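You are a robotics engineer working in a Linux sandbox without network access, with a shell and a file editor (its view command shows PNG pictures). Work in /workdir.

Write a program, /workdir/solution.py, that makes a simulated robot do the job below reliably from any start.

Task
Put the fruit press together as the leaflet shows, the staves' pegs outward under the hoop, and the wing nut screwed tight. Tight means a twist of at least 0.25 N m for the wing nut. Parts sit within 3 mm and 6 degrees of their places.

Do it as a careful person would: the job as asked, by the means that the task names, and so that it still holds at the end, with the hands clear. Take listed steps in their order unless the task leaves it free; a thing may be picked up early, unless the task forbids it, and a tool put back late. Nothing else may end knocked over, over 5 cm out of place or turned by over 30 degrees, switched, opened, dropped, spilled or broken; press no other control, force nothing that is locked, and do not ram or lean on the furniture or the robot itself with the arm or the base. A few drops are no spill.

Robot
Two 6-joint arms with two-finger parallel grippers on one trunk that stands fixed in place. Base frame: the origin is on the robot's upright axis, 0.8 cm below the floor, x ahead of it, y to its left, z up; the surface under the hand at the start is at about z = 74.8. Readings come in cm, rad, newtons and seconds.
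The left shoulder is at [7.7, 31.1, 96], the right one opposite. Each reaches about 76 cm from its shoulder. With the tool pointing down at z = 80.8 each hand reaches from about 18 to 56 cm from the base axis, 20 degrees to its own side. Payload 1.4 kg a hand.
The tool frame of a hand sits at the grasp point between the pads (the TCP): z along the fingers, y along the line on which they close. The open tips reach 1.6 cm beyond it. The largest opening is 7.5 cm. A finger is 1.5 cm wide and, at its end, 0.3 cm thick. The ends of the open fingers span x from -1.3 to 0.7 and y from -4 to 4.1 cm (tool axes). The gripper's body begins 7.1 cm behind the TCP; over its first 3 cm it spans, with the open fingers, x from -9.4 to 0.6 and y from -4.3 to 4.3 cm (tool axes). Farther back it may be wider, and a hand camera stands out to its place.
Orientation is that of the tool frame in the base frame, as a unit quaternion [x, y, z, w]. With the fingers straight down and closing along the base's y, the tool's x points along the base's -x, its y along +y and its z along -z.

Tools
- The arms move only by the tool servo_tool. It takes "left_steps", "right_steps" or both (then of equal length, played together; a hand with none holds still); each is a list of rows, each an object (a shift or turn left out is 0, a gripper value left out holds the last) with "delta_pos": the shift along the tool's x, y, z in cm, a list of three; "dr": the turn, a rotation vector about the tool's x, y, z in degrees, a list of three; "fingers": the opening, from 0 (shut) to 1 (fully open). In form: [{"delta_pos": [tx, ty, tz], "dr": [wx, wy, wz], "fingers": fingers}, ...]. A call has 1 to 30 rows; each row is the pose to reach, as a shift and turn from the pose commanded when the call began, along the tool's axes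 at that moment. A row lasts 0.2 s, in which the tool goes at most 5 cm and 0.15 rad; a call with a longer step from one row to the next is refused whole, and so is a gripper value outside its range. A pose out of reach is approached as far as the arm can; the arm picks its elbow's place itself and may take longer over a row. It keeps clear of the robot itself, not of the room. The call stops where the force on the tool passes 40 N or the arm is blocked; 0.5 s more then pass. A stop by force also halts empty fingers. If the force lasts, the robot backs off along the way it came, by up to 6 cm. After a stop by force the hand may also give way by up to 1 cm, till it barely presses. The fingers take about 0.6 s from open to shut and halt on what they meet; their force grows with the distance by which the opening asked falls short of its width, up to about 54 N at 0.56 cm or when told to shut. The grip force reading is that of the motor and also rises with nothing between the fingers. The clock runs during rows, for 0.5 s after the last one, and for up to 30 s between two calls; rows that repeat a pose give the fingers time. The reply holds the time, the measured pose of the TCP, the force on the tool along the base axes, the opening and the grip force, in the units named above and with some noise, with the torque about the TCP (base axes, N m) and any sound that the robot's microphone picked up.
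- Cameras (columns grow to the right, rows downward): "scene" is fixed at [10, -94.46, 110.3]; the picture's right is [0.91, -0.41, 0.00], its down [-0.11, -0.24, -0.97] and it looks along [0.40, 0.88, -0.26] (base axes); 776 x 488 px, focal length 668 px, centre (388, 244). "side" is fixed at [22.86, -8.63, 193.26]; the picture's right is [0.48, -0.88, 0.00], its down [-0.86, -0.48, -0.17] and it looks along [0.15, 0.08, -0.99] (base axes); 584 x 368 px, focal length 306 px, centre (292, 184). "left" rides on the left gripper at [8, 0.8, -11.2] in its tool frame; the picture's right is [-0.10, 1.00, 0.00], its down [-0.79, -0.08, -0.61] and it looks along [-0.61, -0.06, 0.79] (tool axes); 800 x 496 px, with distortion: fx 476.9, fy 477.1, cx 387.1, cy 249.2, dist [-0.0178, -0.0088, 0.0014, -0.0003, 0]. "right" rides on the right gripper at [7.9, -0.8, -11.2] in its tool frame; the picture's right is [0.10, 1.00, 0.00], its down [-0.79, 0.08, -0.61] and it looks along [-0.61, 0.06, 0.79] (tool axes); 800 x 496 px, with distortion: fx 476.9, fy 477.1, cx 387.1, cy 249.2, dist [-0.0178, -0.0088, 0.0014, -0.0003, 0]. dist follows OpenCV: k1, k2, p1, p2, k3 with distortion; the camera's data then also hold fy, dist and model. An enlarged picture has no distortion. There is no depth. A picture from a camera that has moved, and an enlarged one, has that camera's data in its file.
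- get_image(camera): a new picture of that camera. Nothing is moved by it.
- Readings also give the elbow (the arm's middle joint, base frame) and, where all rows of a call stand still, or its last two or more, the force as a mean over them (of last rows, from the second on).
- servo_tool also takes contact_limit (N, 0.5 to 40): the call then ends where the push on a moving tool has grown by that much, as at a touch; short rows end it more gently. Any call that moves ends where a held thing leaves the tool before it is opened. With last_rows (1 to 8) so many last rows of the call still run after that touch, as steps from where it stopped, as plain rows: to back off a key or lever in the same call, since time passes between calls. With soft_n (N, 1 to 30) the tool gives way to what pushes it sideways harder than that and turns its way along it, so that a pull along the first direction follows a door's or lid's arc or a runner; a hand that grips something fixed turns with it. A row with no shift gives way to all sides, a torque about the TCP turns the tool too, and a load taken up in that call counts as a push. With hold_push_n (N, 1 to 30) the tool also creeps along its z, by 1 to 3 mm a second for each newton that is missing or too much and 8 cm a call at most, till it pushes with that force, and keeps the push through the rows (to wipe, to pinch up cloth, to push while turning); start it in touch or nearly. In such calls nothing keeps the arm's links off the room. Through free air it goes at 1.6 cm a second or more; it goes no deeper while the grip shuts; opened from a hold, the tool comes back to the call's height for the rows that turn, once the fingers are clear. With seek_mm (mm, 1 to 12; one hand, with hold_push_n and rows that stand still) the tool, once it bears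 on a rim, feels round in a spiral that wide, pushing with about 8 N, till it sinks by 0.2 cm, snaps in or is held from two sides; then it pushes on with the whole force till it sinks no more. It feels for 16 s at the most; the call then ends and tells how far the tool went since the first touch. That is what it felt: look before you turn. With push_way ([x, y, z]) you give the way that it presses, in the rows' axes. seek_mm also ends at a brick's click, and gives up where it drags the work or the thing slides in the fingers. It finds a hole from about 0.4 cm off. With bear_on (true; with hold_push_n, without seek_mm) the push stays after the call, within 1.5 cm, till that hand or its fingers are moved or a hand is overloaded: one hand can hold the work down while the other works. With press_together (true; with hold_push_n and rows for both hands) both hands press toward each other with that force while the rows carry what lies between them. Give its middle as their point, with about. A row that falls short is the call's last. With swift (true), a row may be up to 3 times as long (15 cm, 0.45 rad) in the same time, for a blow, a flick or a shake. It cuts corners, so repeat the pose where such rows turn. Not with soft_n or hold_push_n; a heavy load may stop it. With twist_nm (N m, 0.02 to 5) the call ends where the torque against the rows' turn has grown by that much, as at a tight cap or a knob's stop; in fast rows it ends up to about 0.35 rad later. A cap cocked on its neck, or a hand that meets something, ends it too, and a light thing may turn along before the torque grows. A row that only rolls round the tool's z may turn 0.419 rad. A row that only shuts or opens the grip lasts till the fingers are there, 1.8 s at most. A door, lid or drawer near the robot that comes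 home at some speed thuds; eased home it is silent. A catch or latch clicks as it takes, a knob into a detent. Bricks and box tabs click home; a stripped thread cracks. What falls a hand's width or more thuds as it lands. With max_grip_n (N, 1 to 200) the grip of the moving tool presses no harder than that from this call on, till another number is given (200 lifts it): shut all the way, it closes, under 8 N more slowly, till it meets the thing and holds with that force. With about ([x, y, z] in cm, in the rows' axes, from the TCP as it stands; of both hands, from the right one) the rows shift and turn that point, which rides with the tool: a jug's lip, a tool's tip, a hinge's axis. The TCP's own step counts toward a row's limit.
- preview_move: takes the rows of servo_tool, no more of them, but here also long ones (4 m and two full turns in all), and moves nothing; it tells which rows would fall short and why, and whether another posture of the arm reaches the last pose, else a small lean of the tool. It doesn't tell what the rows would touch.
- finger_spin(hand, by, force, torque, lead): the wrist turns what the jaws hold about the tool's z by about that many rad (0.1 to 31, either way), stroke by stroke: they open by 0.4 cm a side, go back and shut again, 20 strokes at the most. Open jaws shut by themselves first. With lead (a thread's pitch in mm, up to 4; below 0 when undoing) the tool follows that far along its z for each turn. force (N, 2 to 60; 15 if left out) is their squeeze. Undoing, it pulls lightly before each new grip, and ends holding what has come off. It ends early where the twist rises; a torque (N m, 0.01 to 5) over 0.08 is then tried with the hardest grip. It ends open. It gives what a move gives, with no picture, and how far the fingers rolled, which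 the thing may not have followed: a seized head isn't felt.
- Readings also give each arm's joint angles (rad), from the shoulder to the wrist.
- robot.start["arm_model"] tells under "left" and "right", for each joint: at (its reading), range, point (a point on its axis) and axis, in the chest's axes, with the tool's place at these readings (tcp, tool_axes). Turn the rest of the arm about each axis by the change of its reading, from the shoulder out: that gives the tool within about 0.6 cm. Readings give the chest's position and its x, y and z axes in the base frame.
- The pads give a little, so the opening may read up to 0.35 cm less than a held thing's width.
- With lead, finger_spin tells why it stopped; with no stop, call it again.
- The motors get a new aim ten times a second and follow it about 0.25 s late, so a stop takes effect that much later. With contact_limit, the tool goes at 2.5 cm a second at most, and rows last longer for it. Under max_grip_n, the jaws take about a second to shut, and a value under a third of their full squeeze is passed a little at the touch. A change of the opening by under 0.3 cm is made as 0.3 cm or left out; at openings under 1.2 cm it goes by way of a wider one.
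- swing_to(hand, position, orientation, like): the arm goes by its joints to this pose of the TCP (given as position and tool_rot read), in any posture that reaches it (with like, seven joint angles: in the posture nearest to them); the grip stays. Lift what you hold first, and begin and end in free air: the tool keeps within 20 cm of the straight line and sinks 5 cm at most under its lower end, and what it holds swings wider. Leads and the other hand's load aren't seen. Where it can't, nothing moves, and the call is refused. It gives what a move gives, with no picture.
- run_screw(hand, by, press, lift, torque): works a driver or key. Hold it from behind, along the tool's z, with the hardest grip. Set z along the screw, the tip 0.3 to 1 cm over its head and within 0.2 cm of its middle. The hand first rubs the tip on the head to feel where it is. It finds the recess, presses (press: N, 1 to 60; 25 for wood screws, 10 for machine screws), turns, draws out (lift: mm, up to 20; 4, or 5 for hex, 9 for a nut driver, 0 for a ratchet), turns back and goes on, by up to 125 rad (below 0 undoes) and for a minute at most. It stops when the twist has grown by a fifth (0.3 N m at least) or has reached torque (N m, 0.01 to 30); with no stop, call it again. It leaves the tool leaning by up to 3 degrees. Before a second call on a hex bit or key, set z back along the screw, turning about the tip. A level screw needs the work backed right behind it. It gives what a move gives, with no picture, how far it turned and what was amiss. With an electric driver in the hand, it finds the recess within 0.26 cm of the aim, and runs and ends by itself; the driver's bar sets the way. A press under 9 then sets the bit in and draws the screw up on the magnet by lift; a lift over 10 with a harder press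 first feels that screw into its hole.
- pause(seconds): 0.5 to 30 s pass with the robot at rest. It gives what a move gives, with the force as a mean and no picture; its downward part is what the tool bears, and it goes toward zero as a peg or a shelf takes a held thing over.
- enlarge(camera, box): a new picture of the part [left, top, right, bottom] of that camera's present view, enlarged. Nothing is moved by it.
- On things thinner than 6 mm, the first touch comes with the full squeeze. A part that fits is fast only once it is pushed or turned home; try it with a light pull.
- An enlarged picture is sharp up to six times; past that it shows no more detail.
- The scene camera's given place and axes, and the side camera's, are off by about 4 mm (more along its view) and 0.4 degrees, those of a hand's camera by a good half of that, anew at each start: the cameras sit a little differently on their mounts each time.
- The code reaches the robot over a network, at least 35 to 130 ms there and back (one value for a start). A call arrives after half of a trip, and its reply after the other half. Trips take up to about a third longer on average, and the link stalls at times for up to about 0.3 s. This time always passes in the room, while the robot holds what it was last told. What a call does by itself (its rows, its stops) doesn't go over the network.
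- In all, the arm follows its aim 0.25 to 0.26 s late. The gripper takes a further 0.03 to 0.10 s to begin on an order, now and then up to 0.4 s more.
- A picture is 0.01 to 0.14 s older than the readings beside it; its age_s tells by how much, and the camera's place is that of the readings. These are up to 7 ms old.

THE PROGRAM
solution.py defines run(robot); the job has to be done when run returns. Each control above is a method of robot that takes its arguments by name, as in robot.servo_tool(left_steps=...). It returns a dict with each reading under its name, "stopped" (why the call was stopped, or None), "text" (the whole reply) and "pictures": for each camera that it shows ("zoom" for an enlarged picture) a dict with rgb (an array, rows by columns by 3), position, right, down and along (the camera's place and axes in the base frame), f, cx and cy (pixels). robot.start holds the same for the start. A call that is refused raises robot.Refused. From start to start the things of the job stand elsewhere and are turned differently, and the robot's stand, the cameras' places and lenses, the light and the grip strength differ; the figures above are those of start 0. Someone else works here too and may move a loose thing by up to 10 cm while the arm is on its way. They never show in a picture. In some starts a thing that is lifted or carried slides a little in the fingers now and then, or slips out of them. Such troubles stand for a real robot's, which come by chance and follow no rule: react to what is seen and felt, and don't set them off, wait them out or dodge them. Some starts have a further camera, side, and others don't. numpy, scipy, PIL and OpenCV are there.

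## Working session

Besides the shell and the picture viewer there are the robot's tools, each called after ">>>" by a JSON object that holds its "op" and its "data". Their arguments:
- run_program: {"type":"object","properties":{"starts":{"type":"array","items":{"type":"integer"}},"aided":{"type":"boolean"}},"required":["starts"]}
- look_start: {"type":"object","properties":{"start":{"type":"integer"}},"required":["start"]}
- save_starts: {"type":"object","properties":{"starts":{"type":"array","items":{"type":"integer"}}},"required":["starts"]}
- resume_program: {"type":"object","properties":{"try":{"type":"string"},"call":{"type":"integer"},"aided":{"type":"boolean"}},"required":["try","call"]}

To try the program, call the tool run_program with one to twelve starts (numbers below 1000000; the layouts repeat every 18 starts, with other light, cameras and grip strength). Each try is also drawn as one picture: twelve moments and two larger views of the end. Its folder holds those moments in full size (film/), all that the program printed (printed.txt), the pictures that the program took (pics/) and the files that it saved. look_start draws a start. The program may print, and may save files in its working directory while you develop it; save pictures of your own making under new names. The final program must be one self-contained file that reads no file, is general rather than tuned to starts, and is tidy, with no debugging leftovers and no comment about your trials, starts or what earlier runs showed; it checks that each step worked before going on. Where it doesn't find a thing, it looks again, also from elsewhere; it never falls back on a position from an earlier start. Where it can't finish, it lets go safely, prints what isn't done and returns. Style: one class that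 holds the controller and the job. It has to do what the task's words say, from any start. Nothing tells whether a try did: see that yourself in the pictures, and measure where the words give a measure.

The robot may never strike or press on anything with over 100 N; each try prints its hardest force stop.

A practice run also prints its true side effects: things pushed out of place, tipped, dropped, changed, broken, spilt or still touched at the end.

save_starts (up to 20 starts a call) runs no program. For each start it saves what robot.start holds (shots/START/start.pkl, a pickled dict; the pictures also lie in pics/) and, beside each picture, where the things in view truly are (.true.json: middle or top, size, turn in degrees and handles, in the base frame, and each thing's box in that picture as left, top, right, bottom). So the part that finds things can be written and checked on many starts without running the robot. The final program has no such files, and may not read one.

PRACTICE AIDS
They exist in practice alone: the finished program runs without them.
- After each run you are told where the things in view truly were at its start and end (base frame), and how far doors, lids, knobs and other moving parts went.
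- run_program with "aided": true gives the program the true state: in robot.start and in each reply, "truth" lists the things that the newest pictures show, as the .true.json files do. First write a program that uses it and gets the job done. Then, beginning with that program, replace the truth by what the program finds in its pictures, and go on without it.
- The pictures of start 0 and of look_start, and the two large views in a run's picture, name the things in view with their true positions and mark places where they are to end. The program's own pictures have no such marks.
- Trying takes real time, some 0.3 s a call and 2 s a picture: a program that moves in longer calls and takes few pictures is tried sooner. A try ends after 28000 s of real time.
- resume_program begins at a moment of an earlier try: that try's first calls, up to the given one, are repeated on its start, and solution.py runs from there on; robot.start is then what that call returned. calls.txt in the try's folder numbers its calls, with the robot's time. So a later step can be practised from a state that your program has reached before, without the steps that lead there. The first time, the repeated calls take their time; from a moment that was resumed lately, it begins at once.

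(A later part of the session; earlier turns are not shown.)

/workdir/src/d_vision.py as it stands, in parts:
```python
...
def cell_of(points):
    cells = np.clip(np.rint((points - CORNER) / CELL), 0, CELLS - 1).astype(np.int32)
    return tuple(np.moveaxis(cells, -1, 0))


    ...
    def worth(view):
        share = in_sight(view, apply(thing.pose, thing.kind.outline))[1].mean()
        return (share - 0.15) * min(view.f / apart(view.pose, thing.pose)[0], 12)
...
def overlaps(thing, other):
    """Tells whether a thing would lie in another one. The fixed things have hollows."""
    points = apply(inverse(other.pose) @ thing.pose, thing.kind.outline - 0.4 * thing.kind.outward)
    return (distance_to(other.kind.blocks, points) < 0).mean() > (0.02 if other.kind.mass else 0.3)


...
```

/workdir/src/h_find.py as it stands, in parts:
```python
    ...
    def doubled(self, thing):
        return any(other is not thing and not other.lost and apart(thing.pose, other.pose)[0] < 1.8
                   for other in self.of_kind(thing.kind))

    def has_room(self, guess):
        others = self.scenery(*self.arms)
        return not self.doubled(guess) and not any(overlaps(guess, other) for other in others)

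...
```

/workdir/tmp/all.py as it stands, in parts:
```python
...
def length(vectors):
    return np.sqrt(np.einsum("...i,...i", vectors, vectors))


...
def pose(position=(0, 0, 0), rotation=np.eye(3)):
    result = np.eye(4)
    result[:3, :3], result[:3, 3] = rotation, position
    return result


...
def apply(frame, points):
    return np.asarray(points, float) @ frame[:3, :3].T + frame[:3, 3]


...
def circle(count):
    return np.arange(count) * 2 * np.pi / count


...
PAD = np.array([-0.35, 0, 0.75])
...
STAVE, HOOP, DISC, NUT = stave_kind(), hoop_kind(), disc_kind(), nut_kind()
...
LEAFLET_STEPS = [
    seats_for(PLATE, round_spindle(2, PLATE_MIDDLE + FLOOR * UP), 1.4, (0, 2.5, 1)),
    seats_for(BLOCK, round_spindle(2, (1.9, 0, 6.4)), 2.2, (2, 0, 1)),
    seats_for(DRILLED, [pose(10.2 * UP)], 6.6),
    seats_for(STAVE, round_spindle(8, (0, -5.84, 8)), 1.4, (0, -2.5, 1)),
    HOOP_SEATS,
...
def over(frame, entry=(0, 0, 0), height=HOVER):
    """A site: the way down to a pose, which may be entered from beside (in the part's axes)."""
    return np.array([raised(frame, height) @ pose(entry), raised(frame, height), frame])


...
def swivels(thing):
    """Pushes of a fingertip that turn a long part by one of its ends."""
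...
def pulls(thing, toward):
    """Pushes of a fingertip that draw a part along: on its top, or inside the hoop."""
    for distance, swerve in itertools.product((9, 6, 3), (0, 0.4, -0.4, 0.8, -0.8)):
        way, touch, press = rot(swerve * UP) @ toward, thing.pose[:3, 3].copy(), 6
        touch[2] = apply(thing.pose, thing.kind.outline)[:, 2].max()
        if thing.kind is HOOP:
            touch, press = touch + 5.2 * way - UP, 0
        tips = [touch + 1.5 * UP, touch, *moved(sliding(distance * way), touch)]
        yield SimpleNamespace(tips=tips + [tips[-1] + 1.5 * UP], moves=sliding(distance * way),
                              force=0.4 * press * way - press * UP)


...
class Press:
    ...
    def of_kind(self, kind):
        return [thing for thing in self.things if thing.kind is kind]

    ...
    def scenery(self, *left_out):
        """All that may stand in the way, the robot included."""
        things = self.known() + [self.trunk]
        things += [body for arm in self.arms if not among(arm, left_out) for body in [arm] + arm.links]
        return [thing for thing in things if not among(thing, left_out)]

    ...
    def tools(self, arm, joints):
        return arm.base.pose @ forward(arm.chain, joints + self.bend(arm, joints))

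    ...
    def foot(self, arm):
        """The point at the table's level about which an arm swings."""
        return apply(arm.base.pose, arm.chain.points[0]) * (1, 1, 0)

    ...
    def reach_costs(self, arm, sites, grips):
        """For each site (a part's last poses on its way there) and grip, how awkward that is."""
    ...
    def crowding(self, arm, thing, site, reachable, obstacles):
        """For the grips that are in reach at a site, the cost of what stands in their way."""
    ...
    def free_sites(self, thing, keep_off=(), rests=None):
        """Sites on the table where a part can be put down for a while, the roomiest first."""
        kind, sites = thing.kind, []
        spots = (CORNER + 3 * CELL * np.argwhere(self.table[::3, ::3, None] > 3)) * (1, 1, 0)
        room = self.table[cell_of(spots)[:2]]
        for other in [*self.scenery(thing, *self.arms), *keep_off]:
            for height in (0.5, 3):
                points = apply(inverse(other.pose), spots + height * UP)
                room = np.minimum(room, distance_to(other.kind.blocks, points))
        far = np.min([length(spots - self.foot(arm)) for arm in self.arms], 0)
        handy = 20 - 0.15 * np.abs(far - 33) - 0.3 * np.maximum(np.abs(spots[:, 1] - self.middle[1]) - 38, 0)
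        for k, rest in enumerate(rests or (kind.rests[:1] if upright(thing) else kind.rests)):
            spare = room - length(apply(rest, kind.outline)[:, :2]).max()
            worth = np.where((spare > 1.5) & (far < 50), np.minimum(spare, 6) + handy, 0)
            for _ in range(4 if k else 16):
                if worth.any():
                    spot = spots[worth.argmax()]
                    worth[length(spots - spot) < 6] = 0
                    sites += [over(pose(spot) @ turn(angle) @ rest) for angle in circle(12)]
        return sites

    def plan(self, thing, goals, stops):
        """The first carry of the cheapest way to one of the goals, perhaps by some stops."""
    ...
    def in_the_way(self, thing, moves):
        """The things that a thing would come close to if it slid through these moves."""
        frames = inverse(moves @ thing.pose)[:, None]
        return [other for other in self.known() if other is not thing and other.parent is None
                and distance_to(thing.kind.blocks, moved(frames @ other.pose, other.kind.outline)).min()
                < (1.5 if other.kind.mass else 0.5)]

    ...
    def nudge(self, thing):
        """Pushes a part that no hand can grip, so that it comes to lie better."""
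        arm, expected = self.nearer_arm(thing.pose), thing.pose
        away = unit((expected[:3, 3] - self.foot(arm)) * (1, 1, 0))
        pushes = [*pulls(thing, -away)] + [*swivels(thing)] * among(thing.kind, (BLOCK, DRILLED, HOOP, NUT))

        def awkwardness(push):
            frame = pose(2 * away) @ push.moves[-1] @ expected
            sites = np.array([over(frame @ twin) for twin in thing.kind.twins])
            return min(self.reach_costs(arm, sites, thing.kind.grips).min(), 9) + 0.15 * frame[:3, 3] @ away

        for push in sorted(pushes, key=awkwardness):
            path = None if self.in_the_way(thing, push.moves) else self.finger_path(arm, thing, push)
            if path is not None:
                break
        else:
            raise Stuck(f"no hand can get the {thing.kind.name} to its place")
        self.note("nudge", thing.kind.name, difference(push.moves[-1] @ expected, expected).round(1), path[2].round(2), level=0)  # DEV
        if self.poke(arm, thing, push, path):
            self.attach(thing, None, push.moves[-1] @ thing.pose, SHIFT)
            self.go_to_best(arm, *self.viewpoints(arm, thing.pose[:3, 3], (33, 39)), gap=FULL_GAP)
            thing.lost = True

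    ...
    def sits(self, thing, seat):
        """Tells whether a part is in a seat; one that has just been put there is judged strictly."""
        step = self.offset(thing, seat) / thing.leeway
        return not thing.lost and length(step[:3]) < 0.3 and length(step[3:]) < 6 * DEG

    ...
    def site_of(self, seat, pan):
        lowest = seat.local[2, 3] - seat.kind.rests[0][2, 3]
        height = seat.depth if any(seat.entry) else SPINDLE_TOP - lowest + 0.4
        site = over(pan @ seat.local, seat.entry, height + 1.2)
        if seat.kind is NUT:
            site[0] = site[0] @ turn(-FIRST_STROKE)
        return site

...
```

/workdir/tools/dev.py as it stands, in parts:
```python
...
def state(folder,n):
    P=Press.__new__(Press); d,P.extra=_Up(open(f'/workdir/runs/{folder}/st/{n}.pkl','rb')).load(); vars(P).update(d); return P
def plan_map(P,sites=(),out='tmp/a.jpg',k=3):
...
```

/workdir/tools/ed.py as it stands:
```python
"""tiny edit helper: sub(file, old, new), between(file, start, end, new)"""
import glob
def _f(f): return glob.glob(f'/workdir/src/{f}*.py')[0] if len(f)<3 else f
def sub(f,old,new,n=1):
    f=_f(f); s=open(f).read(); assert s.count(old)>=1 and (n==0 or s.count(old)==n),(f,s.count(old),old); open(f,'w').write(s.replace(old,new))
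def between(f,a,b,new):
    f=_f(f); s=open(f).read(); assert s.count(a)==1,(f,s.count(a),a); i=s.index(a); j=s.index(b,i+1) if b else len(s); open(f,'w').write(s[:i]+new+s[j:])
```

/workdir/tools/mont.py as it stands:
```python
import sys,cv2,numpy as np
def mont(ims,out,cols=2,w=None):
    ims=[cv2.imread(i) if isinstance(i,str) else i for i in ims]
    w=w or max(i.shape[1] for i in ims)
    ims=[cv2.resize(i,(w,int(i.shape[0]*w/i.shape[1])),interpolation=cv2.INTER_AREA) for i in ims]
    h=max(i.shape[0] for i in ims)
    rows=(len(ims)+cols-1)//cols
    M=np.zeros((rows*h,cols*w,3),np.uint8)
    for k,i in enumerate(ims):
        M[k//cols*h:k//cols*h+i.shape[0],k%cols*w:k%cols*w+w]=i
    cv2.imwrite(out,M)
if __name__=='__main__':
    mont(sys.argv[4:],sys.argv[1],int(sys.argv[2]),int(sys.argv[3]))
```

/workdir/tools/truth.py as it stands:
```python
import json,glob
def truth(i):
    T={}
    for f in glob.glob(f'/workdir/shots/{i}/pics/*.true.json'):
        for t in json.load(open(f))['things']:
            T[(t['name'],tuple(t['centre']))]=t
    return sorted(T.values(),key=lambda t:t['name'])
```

```bash
cd /workdir; grep -E "plan |poked|make way|MISSED|ASIDE" runs/026_start84/log.txt | cut -c1-250; grep -E "plan (be|wi|dr)|make way|MISSED" runs/026_start72/log.txt | cut -c1-250; cat > tmp/t.py <<'E'
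from dev import *
P=state('026_start84',618)
for t in P.of_kind(STAVE): print(t.pose[:3,3],t.pose[2,:3])
t=[t for t in P.of_kind(STAVE) if abs(t.pose[1,3]-40)<2][0]; print(t.pose)
arm=P.arms[0]; g=STAVE.grips; site=over(t.pose)
c=P.reach_costs(arm,site[None],g)[0]; ok=np.isfinite(c); cr=P.crowding(arm,t,site,ok,P.scenery(t,*P.arms))
for k in np.flatnonzero(ok): T=t.pose@g.tools[k]; print(k,apply(g.tools[k],PAD).round(1),T[:3,2].round(1),T[:3,0].round(1),c[k].round(1),cr[k].round(1))
E
./py tmp/t.py
```

```text
[127|70|108] plan half plate 5.1 [('r', [39.0, -50.0], 0, 1.4), ('r', [38.0, -6.0], 0, 1.4)]
[170|80|118] plan half plate 5.9 [('r', [32.0, -48.0], 10, 1.4), ('r', [38.0, -6.0], 10, 1.4)]
[197|97|128] plan half plate 5.1 [('r', [31.0, -47.0], 0, 1.4), ('r', [38.0, -6.0], 0, 1.4)]
[237|124|137] plan half plate 10.4 [('r', [31.0, -31.0], 0, 1.4), ('r', [34.0, -29.0], 0, 1.4), ('r', [34.0, -29.0], 20, 1.4), ('r', [38.0, -10.0], 20, 1.4)]
[263|140|141] plan half plate 6.3 [('r', [33.0, -29.0], 20, 1.4), ('r', [38.0, -10.0], 20, 1.4)]
[296|165|150] plan beech block 6.0 [('r', [34.0, -40.0], 1, 2.2), ('r', [40.0, -8.0], 0, 2.2)]
[319|181|160] plan beech block 6.2 [('r', [48.0, -47.0], 1, 2.2), ('r', [40.0, -8.0], 0, 2.2)]
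[358|208|169] plan beech block 16.2 [('r', [33.0, -43.0], 30, 4.0), ('r', [43.0, -41.0], 60, 4.0), ('r', [43.0, -41.0], 50, 2.2), ('r', [36.0, -8.0], 40, 2.2)]
[385|224|173] plan beech block 9.4 [('r', [43.0, -41.0], 50, 2.2), ('r', [36.0, -8.0], 40, 2.2)]
[419|249|182] plan drilled block 4.5 [('r', [46.0, -30.0], 0, 3.4), ('r', [38.0, -8.0], 0, 3.4)]
[448|267|192] plan drilled block 17.4 [('r', [51.0, -29.0], 40, 3.6), ('r', [44.0, -36.0], 50, 3.6), ('r', [44.0, -36.0], 50, 3.4), ('r', [32.0, -29.0], 40, 3.4), ('r', [32.0, -29.0], 0, 3.4), ('r', [38.0, -8.0], 0, 3.4)]
[478|284|197] plan drilled block 7.5 [('r', [44.0, -36.0], 20, 3.4), ('r', [38.0, -8.0], 70, 3.4)]
[508|306|206] plan stave 6.2 [('r', [24.0, 8.0], 0, 1.0), ('r', [42.0, -4.0], 0, 1.0)]
[508|306|206] make way left [-1.7 -1.3 -4.2 -2.9  1.6  6.3] 5
[542|325|216] plan stave 8.6 [('r', [46.0, 5.0], 20, 3.8), ('r', [42.0, -4.0], 20, 3.8)]
[600|359|228] plan stave 9.7 [('l', [53.0, 36.0], 30, 3.8), ('l', [38.0, -14.0], 30, 3.8)]
[639|385|237] plan stave 9.8 [('l', [40.0, 42.0], 20, 1.0), ('l', [34.0, -12.0], 20, 1.0)]
[676|410|246] plan stave 10.9 [('l', [30.0, 40.0], 10, 1.0), ('l', [38.0, -2.0], 10, 1.0)]
[706|426|256] plan stave 11.4 [('l', [25.0, 21.0], 0, 1.0), ('l', [34.0, -4.0], 0, 1.0)]
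[755|460|268] plan stave 11.9 [('r', [65.0, 1.0], 60, 1.0), ('r', [44.0, -8.0], 60, 1.0)]
[826|507|283] plan stave 12.3 [('l', [55.0, 4.0], 30, 1.0), ('l', [28.0, -22.0], 30, 1.0), ('r', [28.0, -22.0], 10, 1.0), ('r', [38.0, -2.0], 10, 1.0)]
[842|515|285] make way right [ 1.6  5.   9.7 12.9 13.3 13.8] 2
[857|524|287] plan stave 5.9 [('r', [28.0, -22.0], 11, 1.0), ('r', [38.0, -2.0], 10, 1.0)]
[886|542|297] plan stave 16.8 [('r', [29.0, -28.0], 30, 3.8), ('r', [53.0, -38.0], 60, 3.8), ('r', [53.0, -38.0], 10, 1.0), ('r', [38.0, -2.0], 10, 1.0)]
[919|560|301] plan stave 5.6 [('r', [54.0, -38.0], 10, 1.0), ('r', [38.0, -2.0], 10, 1.0)]
[965|590|311]   poked [-0.27 -0.28 -0.25] [-0.4, -0.8, 2.2]
[969|591|311]   poked [-1.45 -1.07 -0.14] [3.0, 2.1, -1.2]
[972|592|311]   poked [0.12 0.05 0.13] [0.3, 2.5, -3.9]
[1000|606|321]   poked [-0.14 -0.13 -0.1 ] [0.1, -1.5, 3.0]
[1003|607|321]   poked [-1.49 -1.29 -0.14] [2.0, 2.8, -3.2]
[1006|608|321]   poked [0.14 0.02 0.18] [-1.1, 1.6, -3.6]
[378|200|157] plan beech block 6.1 [('r', [46.0, -35.0], 0, 2.2), ('r', [41.0, -10.0], 0, 2.2)]
[426|229|176] plan beech block 18.6 [('r', [49.0, -39.0], 40, 4.0), ('r', [39.0, -31.0], 50, 4.0), ('l', [39.0, -31.0], 60, 2.2), ('l', [41.0, -10.0], 30, 2.2)]
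[461|247|186] plan beech block 18.9 [('r', [50.0, -39.0], 40, 4.0), ('r', [39.0, -31.0], 50, 4.0), ('l', [39.0, -31.0], 60, 2.2), ('l', [41.0, -10.0], 30, 2.2)]
[489|262|190] plan beech block 10.5 [('l', [39.0, -30.0], 60, 2.2), ('l', [41.0, -10.0], 30, 2.2)]
[498|264|190] make way right [-1.   3.   7.3 10.7 13.9 13.6] 2
[539|291|199] plan beech block 14.7 [('r', [77.0, -33.0], 51, 2.2), ('r', [44.0, -36.0], 50, 2.2), ('r', [44.0, -36.0], 0, 2.2), ('r', [37.0, -9.0], 0, 2.2)]
[539|291|199] plan wing nut 5.2 [('r', [59.0, -34.0], 20, 2.8), ('r', [35.0, -27.0], 20, 2.8)]
[539|291|199] plan wing nut 5.2 [('r', [59.0, -34.0], 20, 2.8), ('r', [35.0, -31.0], 20, 2.8)]
[578|311|209] plan beech block 14.7 [('r', [77.0, -33.0], 51, 2.2), ('r', [44.0, -36.0], 50, 2.2), ('r', [44.0, -36.0], 0, 2.2), ('r', [37.0, -9.0], 0, 2.2)]
[578|311|209] plan wing nut 5.1 [('r', [58.0, -33.0], 20, 2.8), ('r', [35.0, -27.0], 20, 2.8)]
[578|311|209] plan wing nut 5.1 [('r', [58.0, -33.0], 20, 2.8), ('r', [35.0, -31.0], 20, 2.8)]
[607|325|213] plan beech block 14.7 [('r', [77.0, -33.0], 51, 2.2), ('r', [44.0, -38.0], 50, 2.2), ('r', [44.0, -38.0], 0, 2.2), ('r', [37.0, -9.0], 0, 2.2)]
[633|341|217] plan beech block 5.8 [('r', [45.0, -38.0], 1, 2.2), ('r', [37.0, -9.0], 0, 2.2)]
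[684|377|229] plan drilled block 4.4 [('r', [51.0, -23.0], 10, 3.4), ('r', [39.0, -9.0], 10, 3.4)]
[711|395|239] plan drilled block 4.4 [('r', [51.0, -22.0], 10, 3.4), ('r', [39.0, -9.0], 10, 3.4)]
[746|418|248] make way left [ 1.   0.  -0.3  1.9  5.8 11.3] 5
[789|438|258] make way left [ 0.8 -0.4 -0.9  1.4  5.4 10.5] 5
[43.844 -8.065  8.05 ] [ 0.003 -0.002  1.   ]
[42.271 -3.887  8.051] [ 0.002 -0.004  1.   ]
[ 33.681 -11.876   8.058] [-0.  0.  1.]
[38.203 -2.04   8.053] [-0.001  0.001  1.   ]
[38.217 17.629  0.322] [ 0.523  0.564 -0.639]
[ 37.761 -13.723   8.057] [-0.001  0.     1.   ]
[33.975 -3.616  8.058] [-0.001 -0.002  1.   ]
[22.883 40.366  0.504] [ 0.007 -1.     0.007]
[[-0.258 -0.008 -0.966 22.883]
 [ 0.966  0.005 -0.258 40.366]
 [ 0.007 -1.     0.007  0.504]
 [ 0.     0.     0.     1.   ]]
261 [ 0.  -0.7  1. ] [-0.  0. -1.] [-1.  -0.3  0. ] 3.6 1.8
262 [ 0.  -0.7  1. ] [-0.2 -0.  -1. ] [-0.9 -0.3  0.2] 2.2 0.3
263 [ 0.  -0.7  1. ] [-0.3 -0.1 -0.9] [-0.9 -0.2  0.3] 2.4 0.4
264 [ 0.  -0.7  1. ] [-0.5 -0.1 -0.9] [-0.8 -0.2  0.5] 2.7 0.4
265 [ 0.  -0.7  1. ] [-0.6 -0.2 -0.8] [-0.7 -0.2  0.6] 3.1 1.4
```

```bash
cd /workdir && cat >> tmp/t.py <<'E'
cr=P.crowding; L=[]
def crowd(arm,thing,site,ok,ob):
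    r=cr(arm,thing,site,ok,ob); L.append((arm.name[0],site[-1][:3,3].round(0).tolist(),int(ok.sum()),int(np.isfinite(r[ok]).sum()))); return r
P.crowding=crowd
seats=LEAFLET_STEPS[3]; free=[s for s in seats if not any(P.sits(p,s) for p in P.of_kind(STAVE))]
t0=time.time(); c=P.plan(t,[P.site_of(s,P.pan.pose) for s in free],P.free_sites(t)); print(time.time()-t0,c.cost,getattr(c,'text',0),len(L),L[:40])
E
./py tmp/t.py | tail -1
```

```text
0.24950814247131348 inf 0 0 []
```

```bash
cd /workdir && cat >> tmp/t.py <<'E'
S=np.array(P.free_sites(t)); G=np.array([P.site_of(s,P.pan.pose) for s in free]); print(len(S),len(G),G[:,-1,:3,3])
for arm in P.arms:
    c=P.reach_costs(arm,S,g); print(arm.name,np.isfinite(c).any(1).sum(),np.isfinite(c[:,261:266]).any(1).sum(),np.isfinite(P.reach_costs(arm,G,g)).sum(1)); 
    print(np.unique(S[np.isfinite(c[:,261:266]).any(1)][:,-1,:3,3].round(),axis=0).tolist())
print(np.unique(S[:,-1,:3,3].round(),axis=0).tolist())
plan_map(P,S)
E
./py tmp/t.py | tail -7
```

```text
384 2 [[ 41.978 -12.148   8.003]
 [ 32.144  -7.704   8.005]]
left 87 0 [25 36]
[]
right 380 36 [92 41]
[[35.0, -47.0, 0.0], [39.0, -40.0, 0.0], [41.0, -32.0, 0.0], [43.0, -45.0, 0.0]]
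[[28.0, -22.0, 5.0], [30.0, -50.0, 5.0], [32.0, -41.0, 5.0], [32.0, -27.0, 5.0], [35.0, -47.0, 0.0], [35.0, -47.0, 1.0], [35.0, -47.0, 2.0], [35.0, -47.0, 5.0], [35.0, -34.0, 5.0], [39.0, -40.0, 0.0], [39.0, -40.0, 1.0], [39.0, -40.0, 2.0], [39.0, -40.0, 5.0], [41.0, -32.0, 0.0], [41.0, -32.0, 1.0], [41.0, -32.0, 2.0], [41.0, -31.0, 5.0], [43.0, -45.0, 0.0], [43.0, -45.0, 1.0], [43.0, -45.0, 2.0], [43.0, -45.0, 5.0], [44.0, -36.0, 5.0], [46.0, -27.0, 5.0], [48.0, -41.0, 5.0], [48.0, 31.0, 5.0], [50.0, -32.0, 5.0], [53.0, -38.0, 5.0], [53.0, -27.0, 5.0]]
```

View /workdir/tmp/a.jpg

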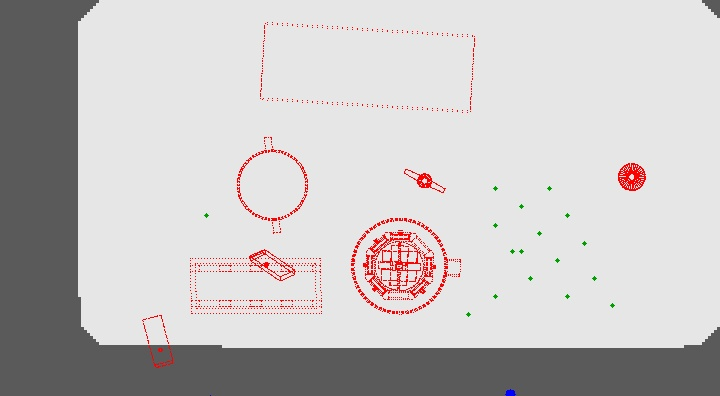

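```bash
cd /workdir && cat > tmp/e.py <<'E'
from ed import *
sub('i',"range(4 if k else 16)","range(6 if k else 18)")
sub('i',"                    worth[length(spots - spot) < 6] = 0\n","                    worth *= np.interp(length(spots - spot), (5.9, 6, 40), (0, 0.88, 1))\n")
sub('h',"        return not self.doubled(guess) and not any(overlaps(guess, other) for other in others)","        sunk = apply(guess.pose, guess.kind.outline)[:, 2].min() < -0.8\n        return not (sunk or self.doubled(guess) or any(overlaps(guess, other) for other in others))")
sub('e',"itertools.product((9, 6, 3), (0, 0.4, -0.4, 0.8, -0.8))","itertools.product((9, 6, 3), circle(16))")
sub('e',"touch[2] = apply(thing.pose, thing.kind.outline)[:, 2].max()","touch[2] = np.percentile(apply(thing.pose, thing.kind.outline)[:, 2], 85)")
between('j',"        pushes = [*pulls(","            path = None if",'''        pushes = [*pulls(thing, -away)] + [*swivels(thing)] * (thing.kind is not DISC)
        pushes = [push for push in pushes if self.table[cell_of((push.moves[-1] @ expected)[:3, 3])[:2]] > 5]

        def awkwardness(push):
            frame = pose(2 * away) @ push.moves[-1] @ expected
            sites = np.array([over(frame @ twin) for twin in thing.kind.twins])
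            return min(self.reach_costs(arm, sites, thing.kind.grips).min(), 9) \\
                + 0.15 * abs(length(frame[:3, 3] - self.foot(arm)) - 37)

        for push in sorted(pushes, key=awkwardness):
''')
sub('j',"self.in_the_way(thing, push.moves) else","self.in_the_way(thing, push.moves[1:]) else")
E
./py tmp/e.py; ./py tmp/t.py | tail -9 | head -1 | cut -c1-400; ./build
```

```text
265 [ 0.  -0.7  1. ] [-0.6 -0.2 -0.8] [-0.7 -0.2  0.6] 3.1 1.4
2427 lines
```

>>> {"op": "run_program", "data": {"starts": [89,73]}}

```text
start 89: the program ran to its end; ended at 1501 s after 921 calls; force stops 0; side effects: none; picture: runs/027_start89/film.png
truly, at the start (base frame, cm): press pan middle [49.0, 15.9, 81.3], turned -85.0 degrees; oak stave middle [30.9, 55.5, 78.8], turned -123.0 degrees; oak stave middle [38.8, 59.1, 78.8], turned -147.0 degrees; oak stave middle [29.3, 35.2, 78.8], turned 137.0 degrees; oak stave middle [26.8, 41.7, 78.8], turned -39.0 degrees; oak stave middle [50.5, 36.0, 78.8], turned 158.0 degrees; oak stave middle [48.0, 53.0, 78.8], turned -77.0 degrees; oak stave middle [49.9, 45.6, 78.8], turned -45.0 degrees; oak stave middle [30.4, 16.2, 78.8], turned 3.0 degrees; steel hoop middle [63.8, 47.3, 74.6], turned 113.0 degrees; half plate middle [50.7, -15.9, 75.6], turned 81.0 degrees; beech block middle [44.0, -0.3, 75.8], turned -175.0 degrees; half plate middle [40.6, -19.4, 75.6], turned 95.0 degrees; beech block middle [55.5, 0.6, 75.8], turned -107.0 degrees; drilled block middle [66.7, -9.3, 75.6], turned 99.0 degrees; iron disc middle [74.5, -30.8, 74.4], turned -167.0 degrees
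truly, at the end (base frame, cm): press pan middle [39.0, 16.2, 81.3], turned -72.0 degrees; oak stave middle [34.2, 14.7, 81.8], turned -72.0 degrees; oak stave middle [38.3, 22.6, 81.8], turned -162.0 degrees; oak stave middle [43.1, 22.2, 81.8], turned 153.0 degrees; oak stave middle [37.4, 11.1, 81.8], turned -27.0 degrees; oak stave middle [46.2, 18.6, 81.8], turned 108.0 degrees; oak stave middle [34.6, 19.5, 81.8], turned -117.0 degrees; oak stave middle [42.2, 10.7, 81.8], turned 19.0 degrees; oak stave middle [45.8, 13.8, 81.8], turned 62.0 degrees; steel hoop middle [40.2, 16.8, 84.8], turned -73.0 degrees; half plate middle [42.6, 17.4, 78.6], turned -72.0 degrees; beech block middle [40.7, 14.8, 80.2], turned -73.0 degrees; half plate middle [37.9, 15.9, 78.6], turned 108.0 degrees; beech block middle [39.5, 18.4, 80.2], turned -72.0 degrees; drilled block middle [40.3, 16.7, 84.0], turned 108.0 degrees; iron disc middle [40.3, 16.7, 86.4], turned -63.0 degrees
[112|62|96]   peg -1.74 0.21 -1.94
[112|62|96] pan [51. 16.] shift [-10.   0.   0.] 43.0 [214.]
[170|80|101] drag [('l', [51.0, 16.0], 50, 1.2), ('l', [41.0, 16.0], 50, 1.2)]
[203|97|107] pan [41. 17.] shift [0. 0. 0.] 27.0 [27.]
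[505|303|176] nudge drilled block [ 1.8 -0.6  0.  -0.   0.  -1. ] [ 0.48  1.11  1.56 -0.6   1.73 -0.98]
[536|312|177] LOOK FOR drilled block [ 69. -10.   1.] 0
[545|320|186]   found [ 70.3 -10.    1.8] [0.01 0.   1.  ] [0.77 0.81]
[922|588|277] nudge hoop [-5.6  1.6  0.   0.  -0.  -1.3] [-0.11  1.24  0.89  0.55  1.49 -1.62]
[952|597|278] LOOK FOR hoop [59. 49.  0.] 0
[961|605|287]   found [57.8 48.5  0.8] [ 0. -0.  1.] [0.7  1.15]
[1019|643|302] pressed hoop 0.25 [-0.17 -0.06  0.08  0.56 -0.12  0.76]
[1202|750|333] STOPPED stopped in row 5 (left hand): the torque grew by the amount asked; the commanded pose is now the measured one [] [0.24 0.48 1.55 1.16 1.53 1.3 ]
[1482|904|373] STOPPED stopped in row 14 (left hand): the torque grew by the amount asked; the commanded pose is now the measured one [] [ 0.43  0.51  1.54  1.13  1.52 -0.94]
[1497|919|376] nut [  -0.     -0.01   14.7    -0.36    1.05 -170.15] True
The press is put together and the wing nut is tight.
[1501|921|376] END real 1769 cpu 120

start 73: the program ran to its end; ended at 1705 s after 928 calls; force stops 1, the hardest at 40 N; side effects: none; picture: runs/027_start73/film.png
truly, at the start (base frame, cm): press pan middle [52.9, -8.0, 80.9], turned -95.0 degrees; oak stave middle [44.1, 41.5, 78.4], turned -118.0 degrees; oak stave middle [35.9, 8.7, 78.4], turned 140.0 degrees; oak stave middle [51.2, 26.6, 78.4], turned -92.0 degrees; oak stave middle [36.6, -13.3, 78.4], turned 0.0 degrees; oak stave middle [52.4, 14.7, 78.4], turned -47.0 degrees; oak stave middle [41.2, 33.1, 78.4], turned -14.0 degrees; oak stave middle [49.1, 35.8, 78.4], turned 125.0 degrees; oak stave middle [37.8, -0.4, 78.4], turned -115.0 degrees; steel hoop middle [69.6, 18.5, 74.2], turned 71.0 degrees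; half plate middle [42.2, -46.0, 75.2], turned -81.0 degrees; beech block middle [63.2, -60.7, 75.4], turned 25.0 degrees; half plate middle [56.5, -45.9, 75.2], turned -83.0 degrees; beech block middle [47.5, -36.1, 75.4], turned -115.0 degrees; drilled block middle [69.2, -46.7, 75.2], turned -82.0 degrees; iron disc middle [48.7, -27.0, 74.0], turned 97.0 degrees
truly, at the end (base frame, cm): press pan middle [43.4, -11.9, 80.9], turned -121.0 degrees; oak stave middle [46.0, -18.7, 81.4], turned 14.0 degrees; oak stave middle [50.6, -11.1, 81.4], turned 104.0 degrees; oak stave middle [38.4, -14.0, 81.4], turned -76.0 degrees; oak stave middle [49.9, -15.8, 81.4], turned 59.0 degrees; oak stave middle [41.3, -17.9, 81.4], turned -31.0 degrees; oak stave middle [43.0, -6.5, 81.4], turned -166.0 degrees; oak stave middle [39.2, -9.3, 81.4], turned -121.0 degrees; oak stave middle [47.8, -7.2, 81.4], turned 149.0 degrees; steel hoop middle [39.6, 41.2, 74.2], turned -38.0 degrees; half plate middle [46.7, -13.9, 78.2], turned -122.0 degrees; beech block middle [43.4, -14.1, 79.8], turned 58.0 degrees; half plate middle [42.3, -11.2, 78.2], turned 59.0 degrees; beech block middle [45.4, -10.9, 79.8], turned -122.0 degrees; drilled block middle [44.5, -12.4, 83.6], turned 59.0 degrees; iron disc middle [48.7, -27.0, 74.0], turned 97.0 degrees
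  1.04  1.56 -1.87]
[1314|741|377] LOOK FOR hoop [57. 34.  0.] 0
[1324|750|386]   found [57.7 32.9  0.8] [ 0. -0.  1.] [0.69 1.05]
[1324|750|386] nudge hoop [ 0.2 -3.   0.   0.  -0.  -0. ] [-0.04  1.15  0.97  0.94  1.56  1.6 ]
[1350|758|387] LOOK FOR hoop [58. 30.  0.] 0
[1359|766|396]   found [57.7 31.3  0.8] [-0. -0.  1.] [0.7  1.13]
[1359|766|396] nudge hoop [ 0.1 -3.   0.  -0.   0.   0. ] [-0.02  1.23  0.8   1.03  1.53  1.29]
[1382|774|397] LOOK FOR hoop [58. 28.  0.] 0
[1391|782|406]   found [57.7 29.6  0.8] [-0. -0.  1.] [0.71 1.13]
[1391|782|406] nudge hoop [ 0.  3.  0. -0. -0. -0.] [-0.    1.23  0.8   1.03  1.59 -1.27]
[1413|790|407] LOOK FOR hoop [58. 33.  0.] 0
[1423|798|416]   found [57.7 31.2  0.7] [-0. -0.  1.] [0.7  1.21]
[1423|798|416] nudge hoop [ 0.1 -3.   0.   0.   0.   0. ] [-0.01  1.23  0.8   1.03  1.53  1.29]
[1448|806|417] LOOK FOR hoop [58. 28.  0.] 0
[1457|814|426]   found [57.7 29.5  0.8] [-0. -0.  1.] [0.71 1.13]
[1457|814|426] nudge hoop [0. 3. 0. 0. 0. 0.] [-0.    1.23  0.8   1.03  1.59 -1.27]
[1479|822|427] LOOK FOR hoop [58. 32.  0.] 0
[1488|830|436]   found [57.7 31.2  0.7] [-0. -0.  1.] [0.7  1.23]
[1488|830|436] nudge hoop [ 0.1 -3.   0.   0.  -0.  -0. ] [-0.02  1.23  0.8   1.03  1.53  1.29]
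[1512|838|437] LOOK FOR hoop [58. 28.  0.] 0
[1521|846|446]   found [57.7 29.5  0.7] [-0. -0.  1.] [0.7  1.11]
[1521|846|446] nudge hoop [ 0.1  6.   0.  -0.   0.   0. ] [-0.    1.23  0.81  1.02  1.59 -1.27]
[1545|854|447] LOOK FOR hoop [58. 36.  0.] 0
[1555|863|456]   found [57.7 34.1  0.8] [ 0. -0.  1.] [0.69 1.05]
[1555|863|456] nudge hoop [-4.1  8.   0.   0.  -0.   0. ] [-0.13  1.27  0.71  1.08  1.56 -0.56]
[1580|870|457] LOOK FOR hoop [54. 42.  0.] 0
[1590|878|466]   found [54.  40.7  0.8] [ 0. -0.  1.] [0.7  1.12]
[1590|878|466] nudge hoop [-8.9  1.6  0.  -0.  -0.  -0. ] [-0.3   1.1   1.05  1.    1.56  0.45]
[1616|886|467] LOOK FOR hoop [45. 42.  0.] 0
[1624|894|476]   found [46.7 41.8  0.8] [-0. -0.  1.] [0.68 1.1 ]
[1624|894|476] nudge hoop [-8.9  1.   0.  -0.   0.   0. ] [-0.22  0.76  1.73  0.67  1.56 -1.2 ]
[1655|903|477] LOOK FOR hoop [38. 43.  0.] 0
[1665|911|486]   found [39.6 42.9  0.7] [ 0. -0.  1.] [0.63 0.86]
[1665|911|486] nudge hoop [-1.2 -2.7  0.   0.  -0.  -0. ] [-0.26  0.7   1.84  0.62  1.57  0.11]
[1689|919|487] LOOK FOR hoop [38. 40.  0.] 0
[1697|927|496]   found [39.  41.4  0.7] [ 0. -0.  1.] [0.65 1.01]
Stopped: a hoop won't go into its place. Not done: hoop, disc, wing nut.
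[1704|928|496] END real 1399 cpu 181
```

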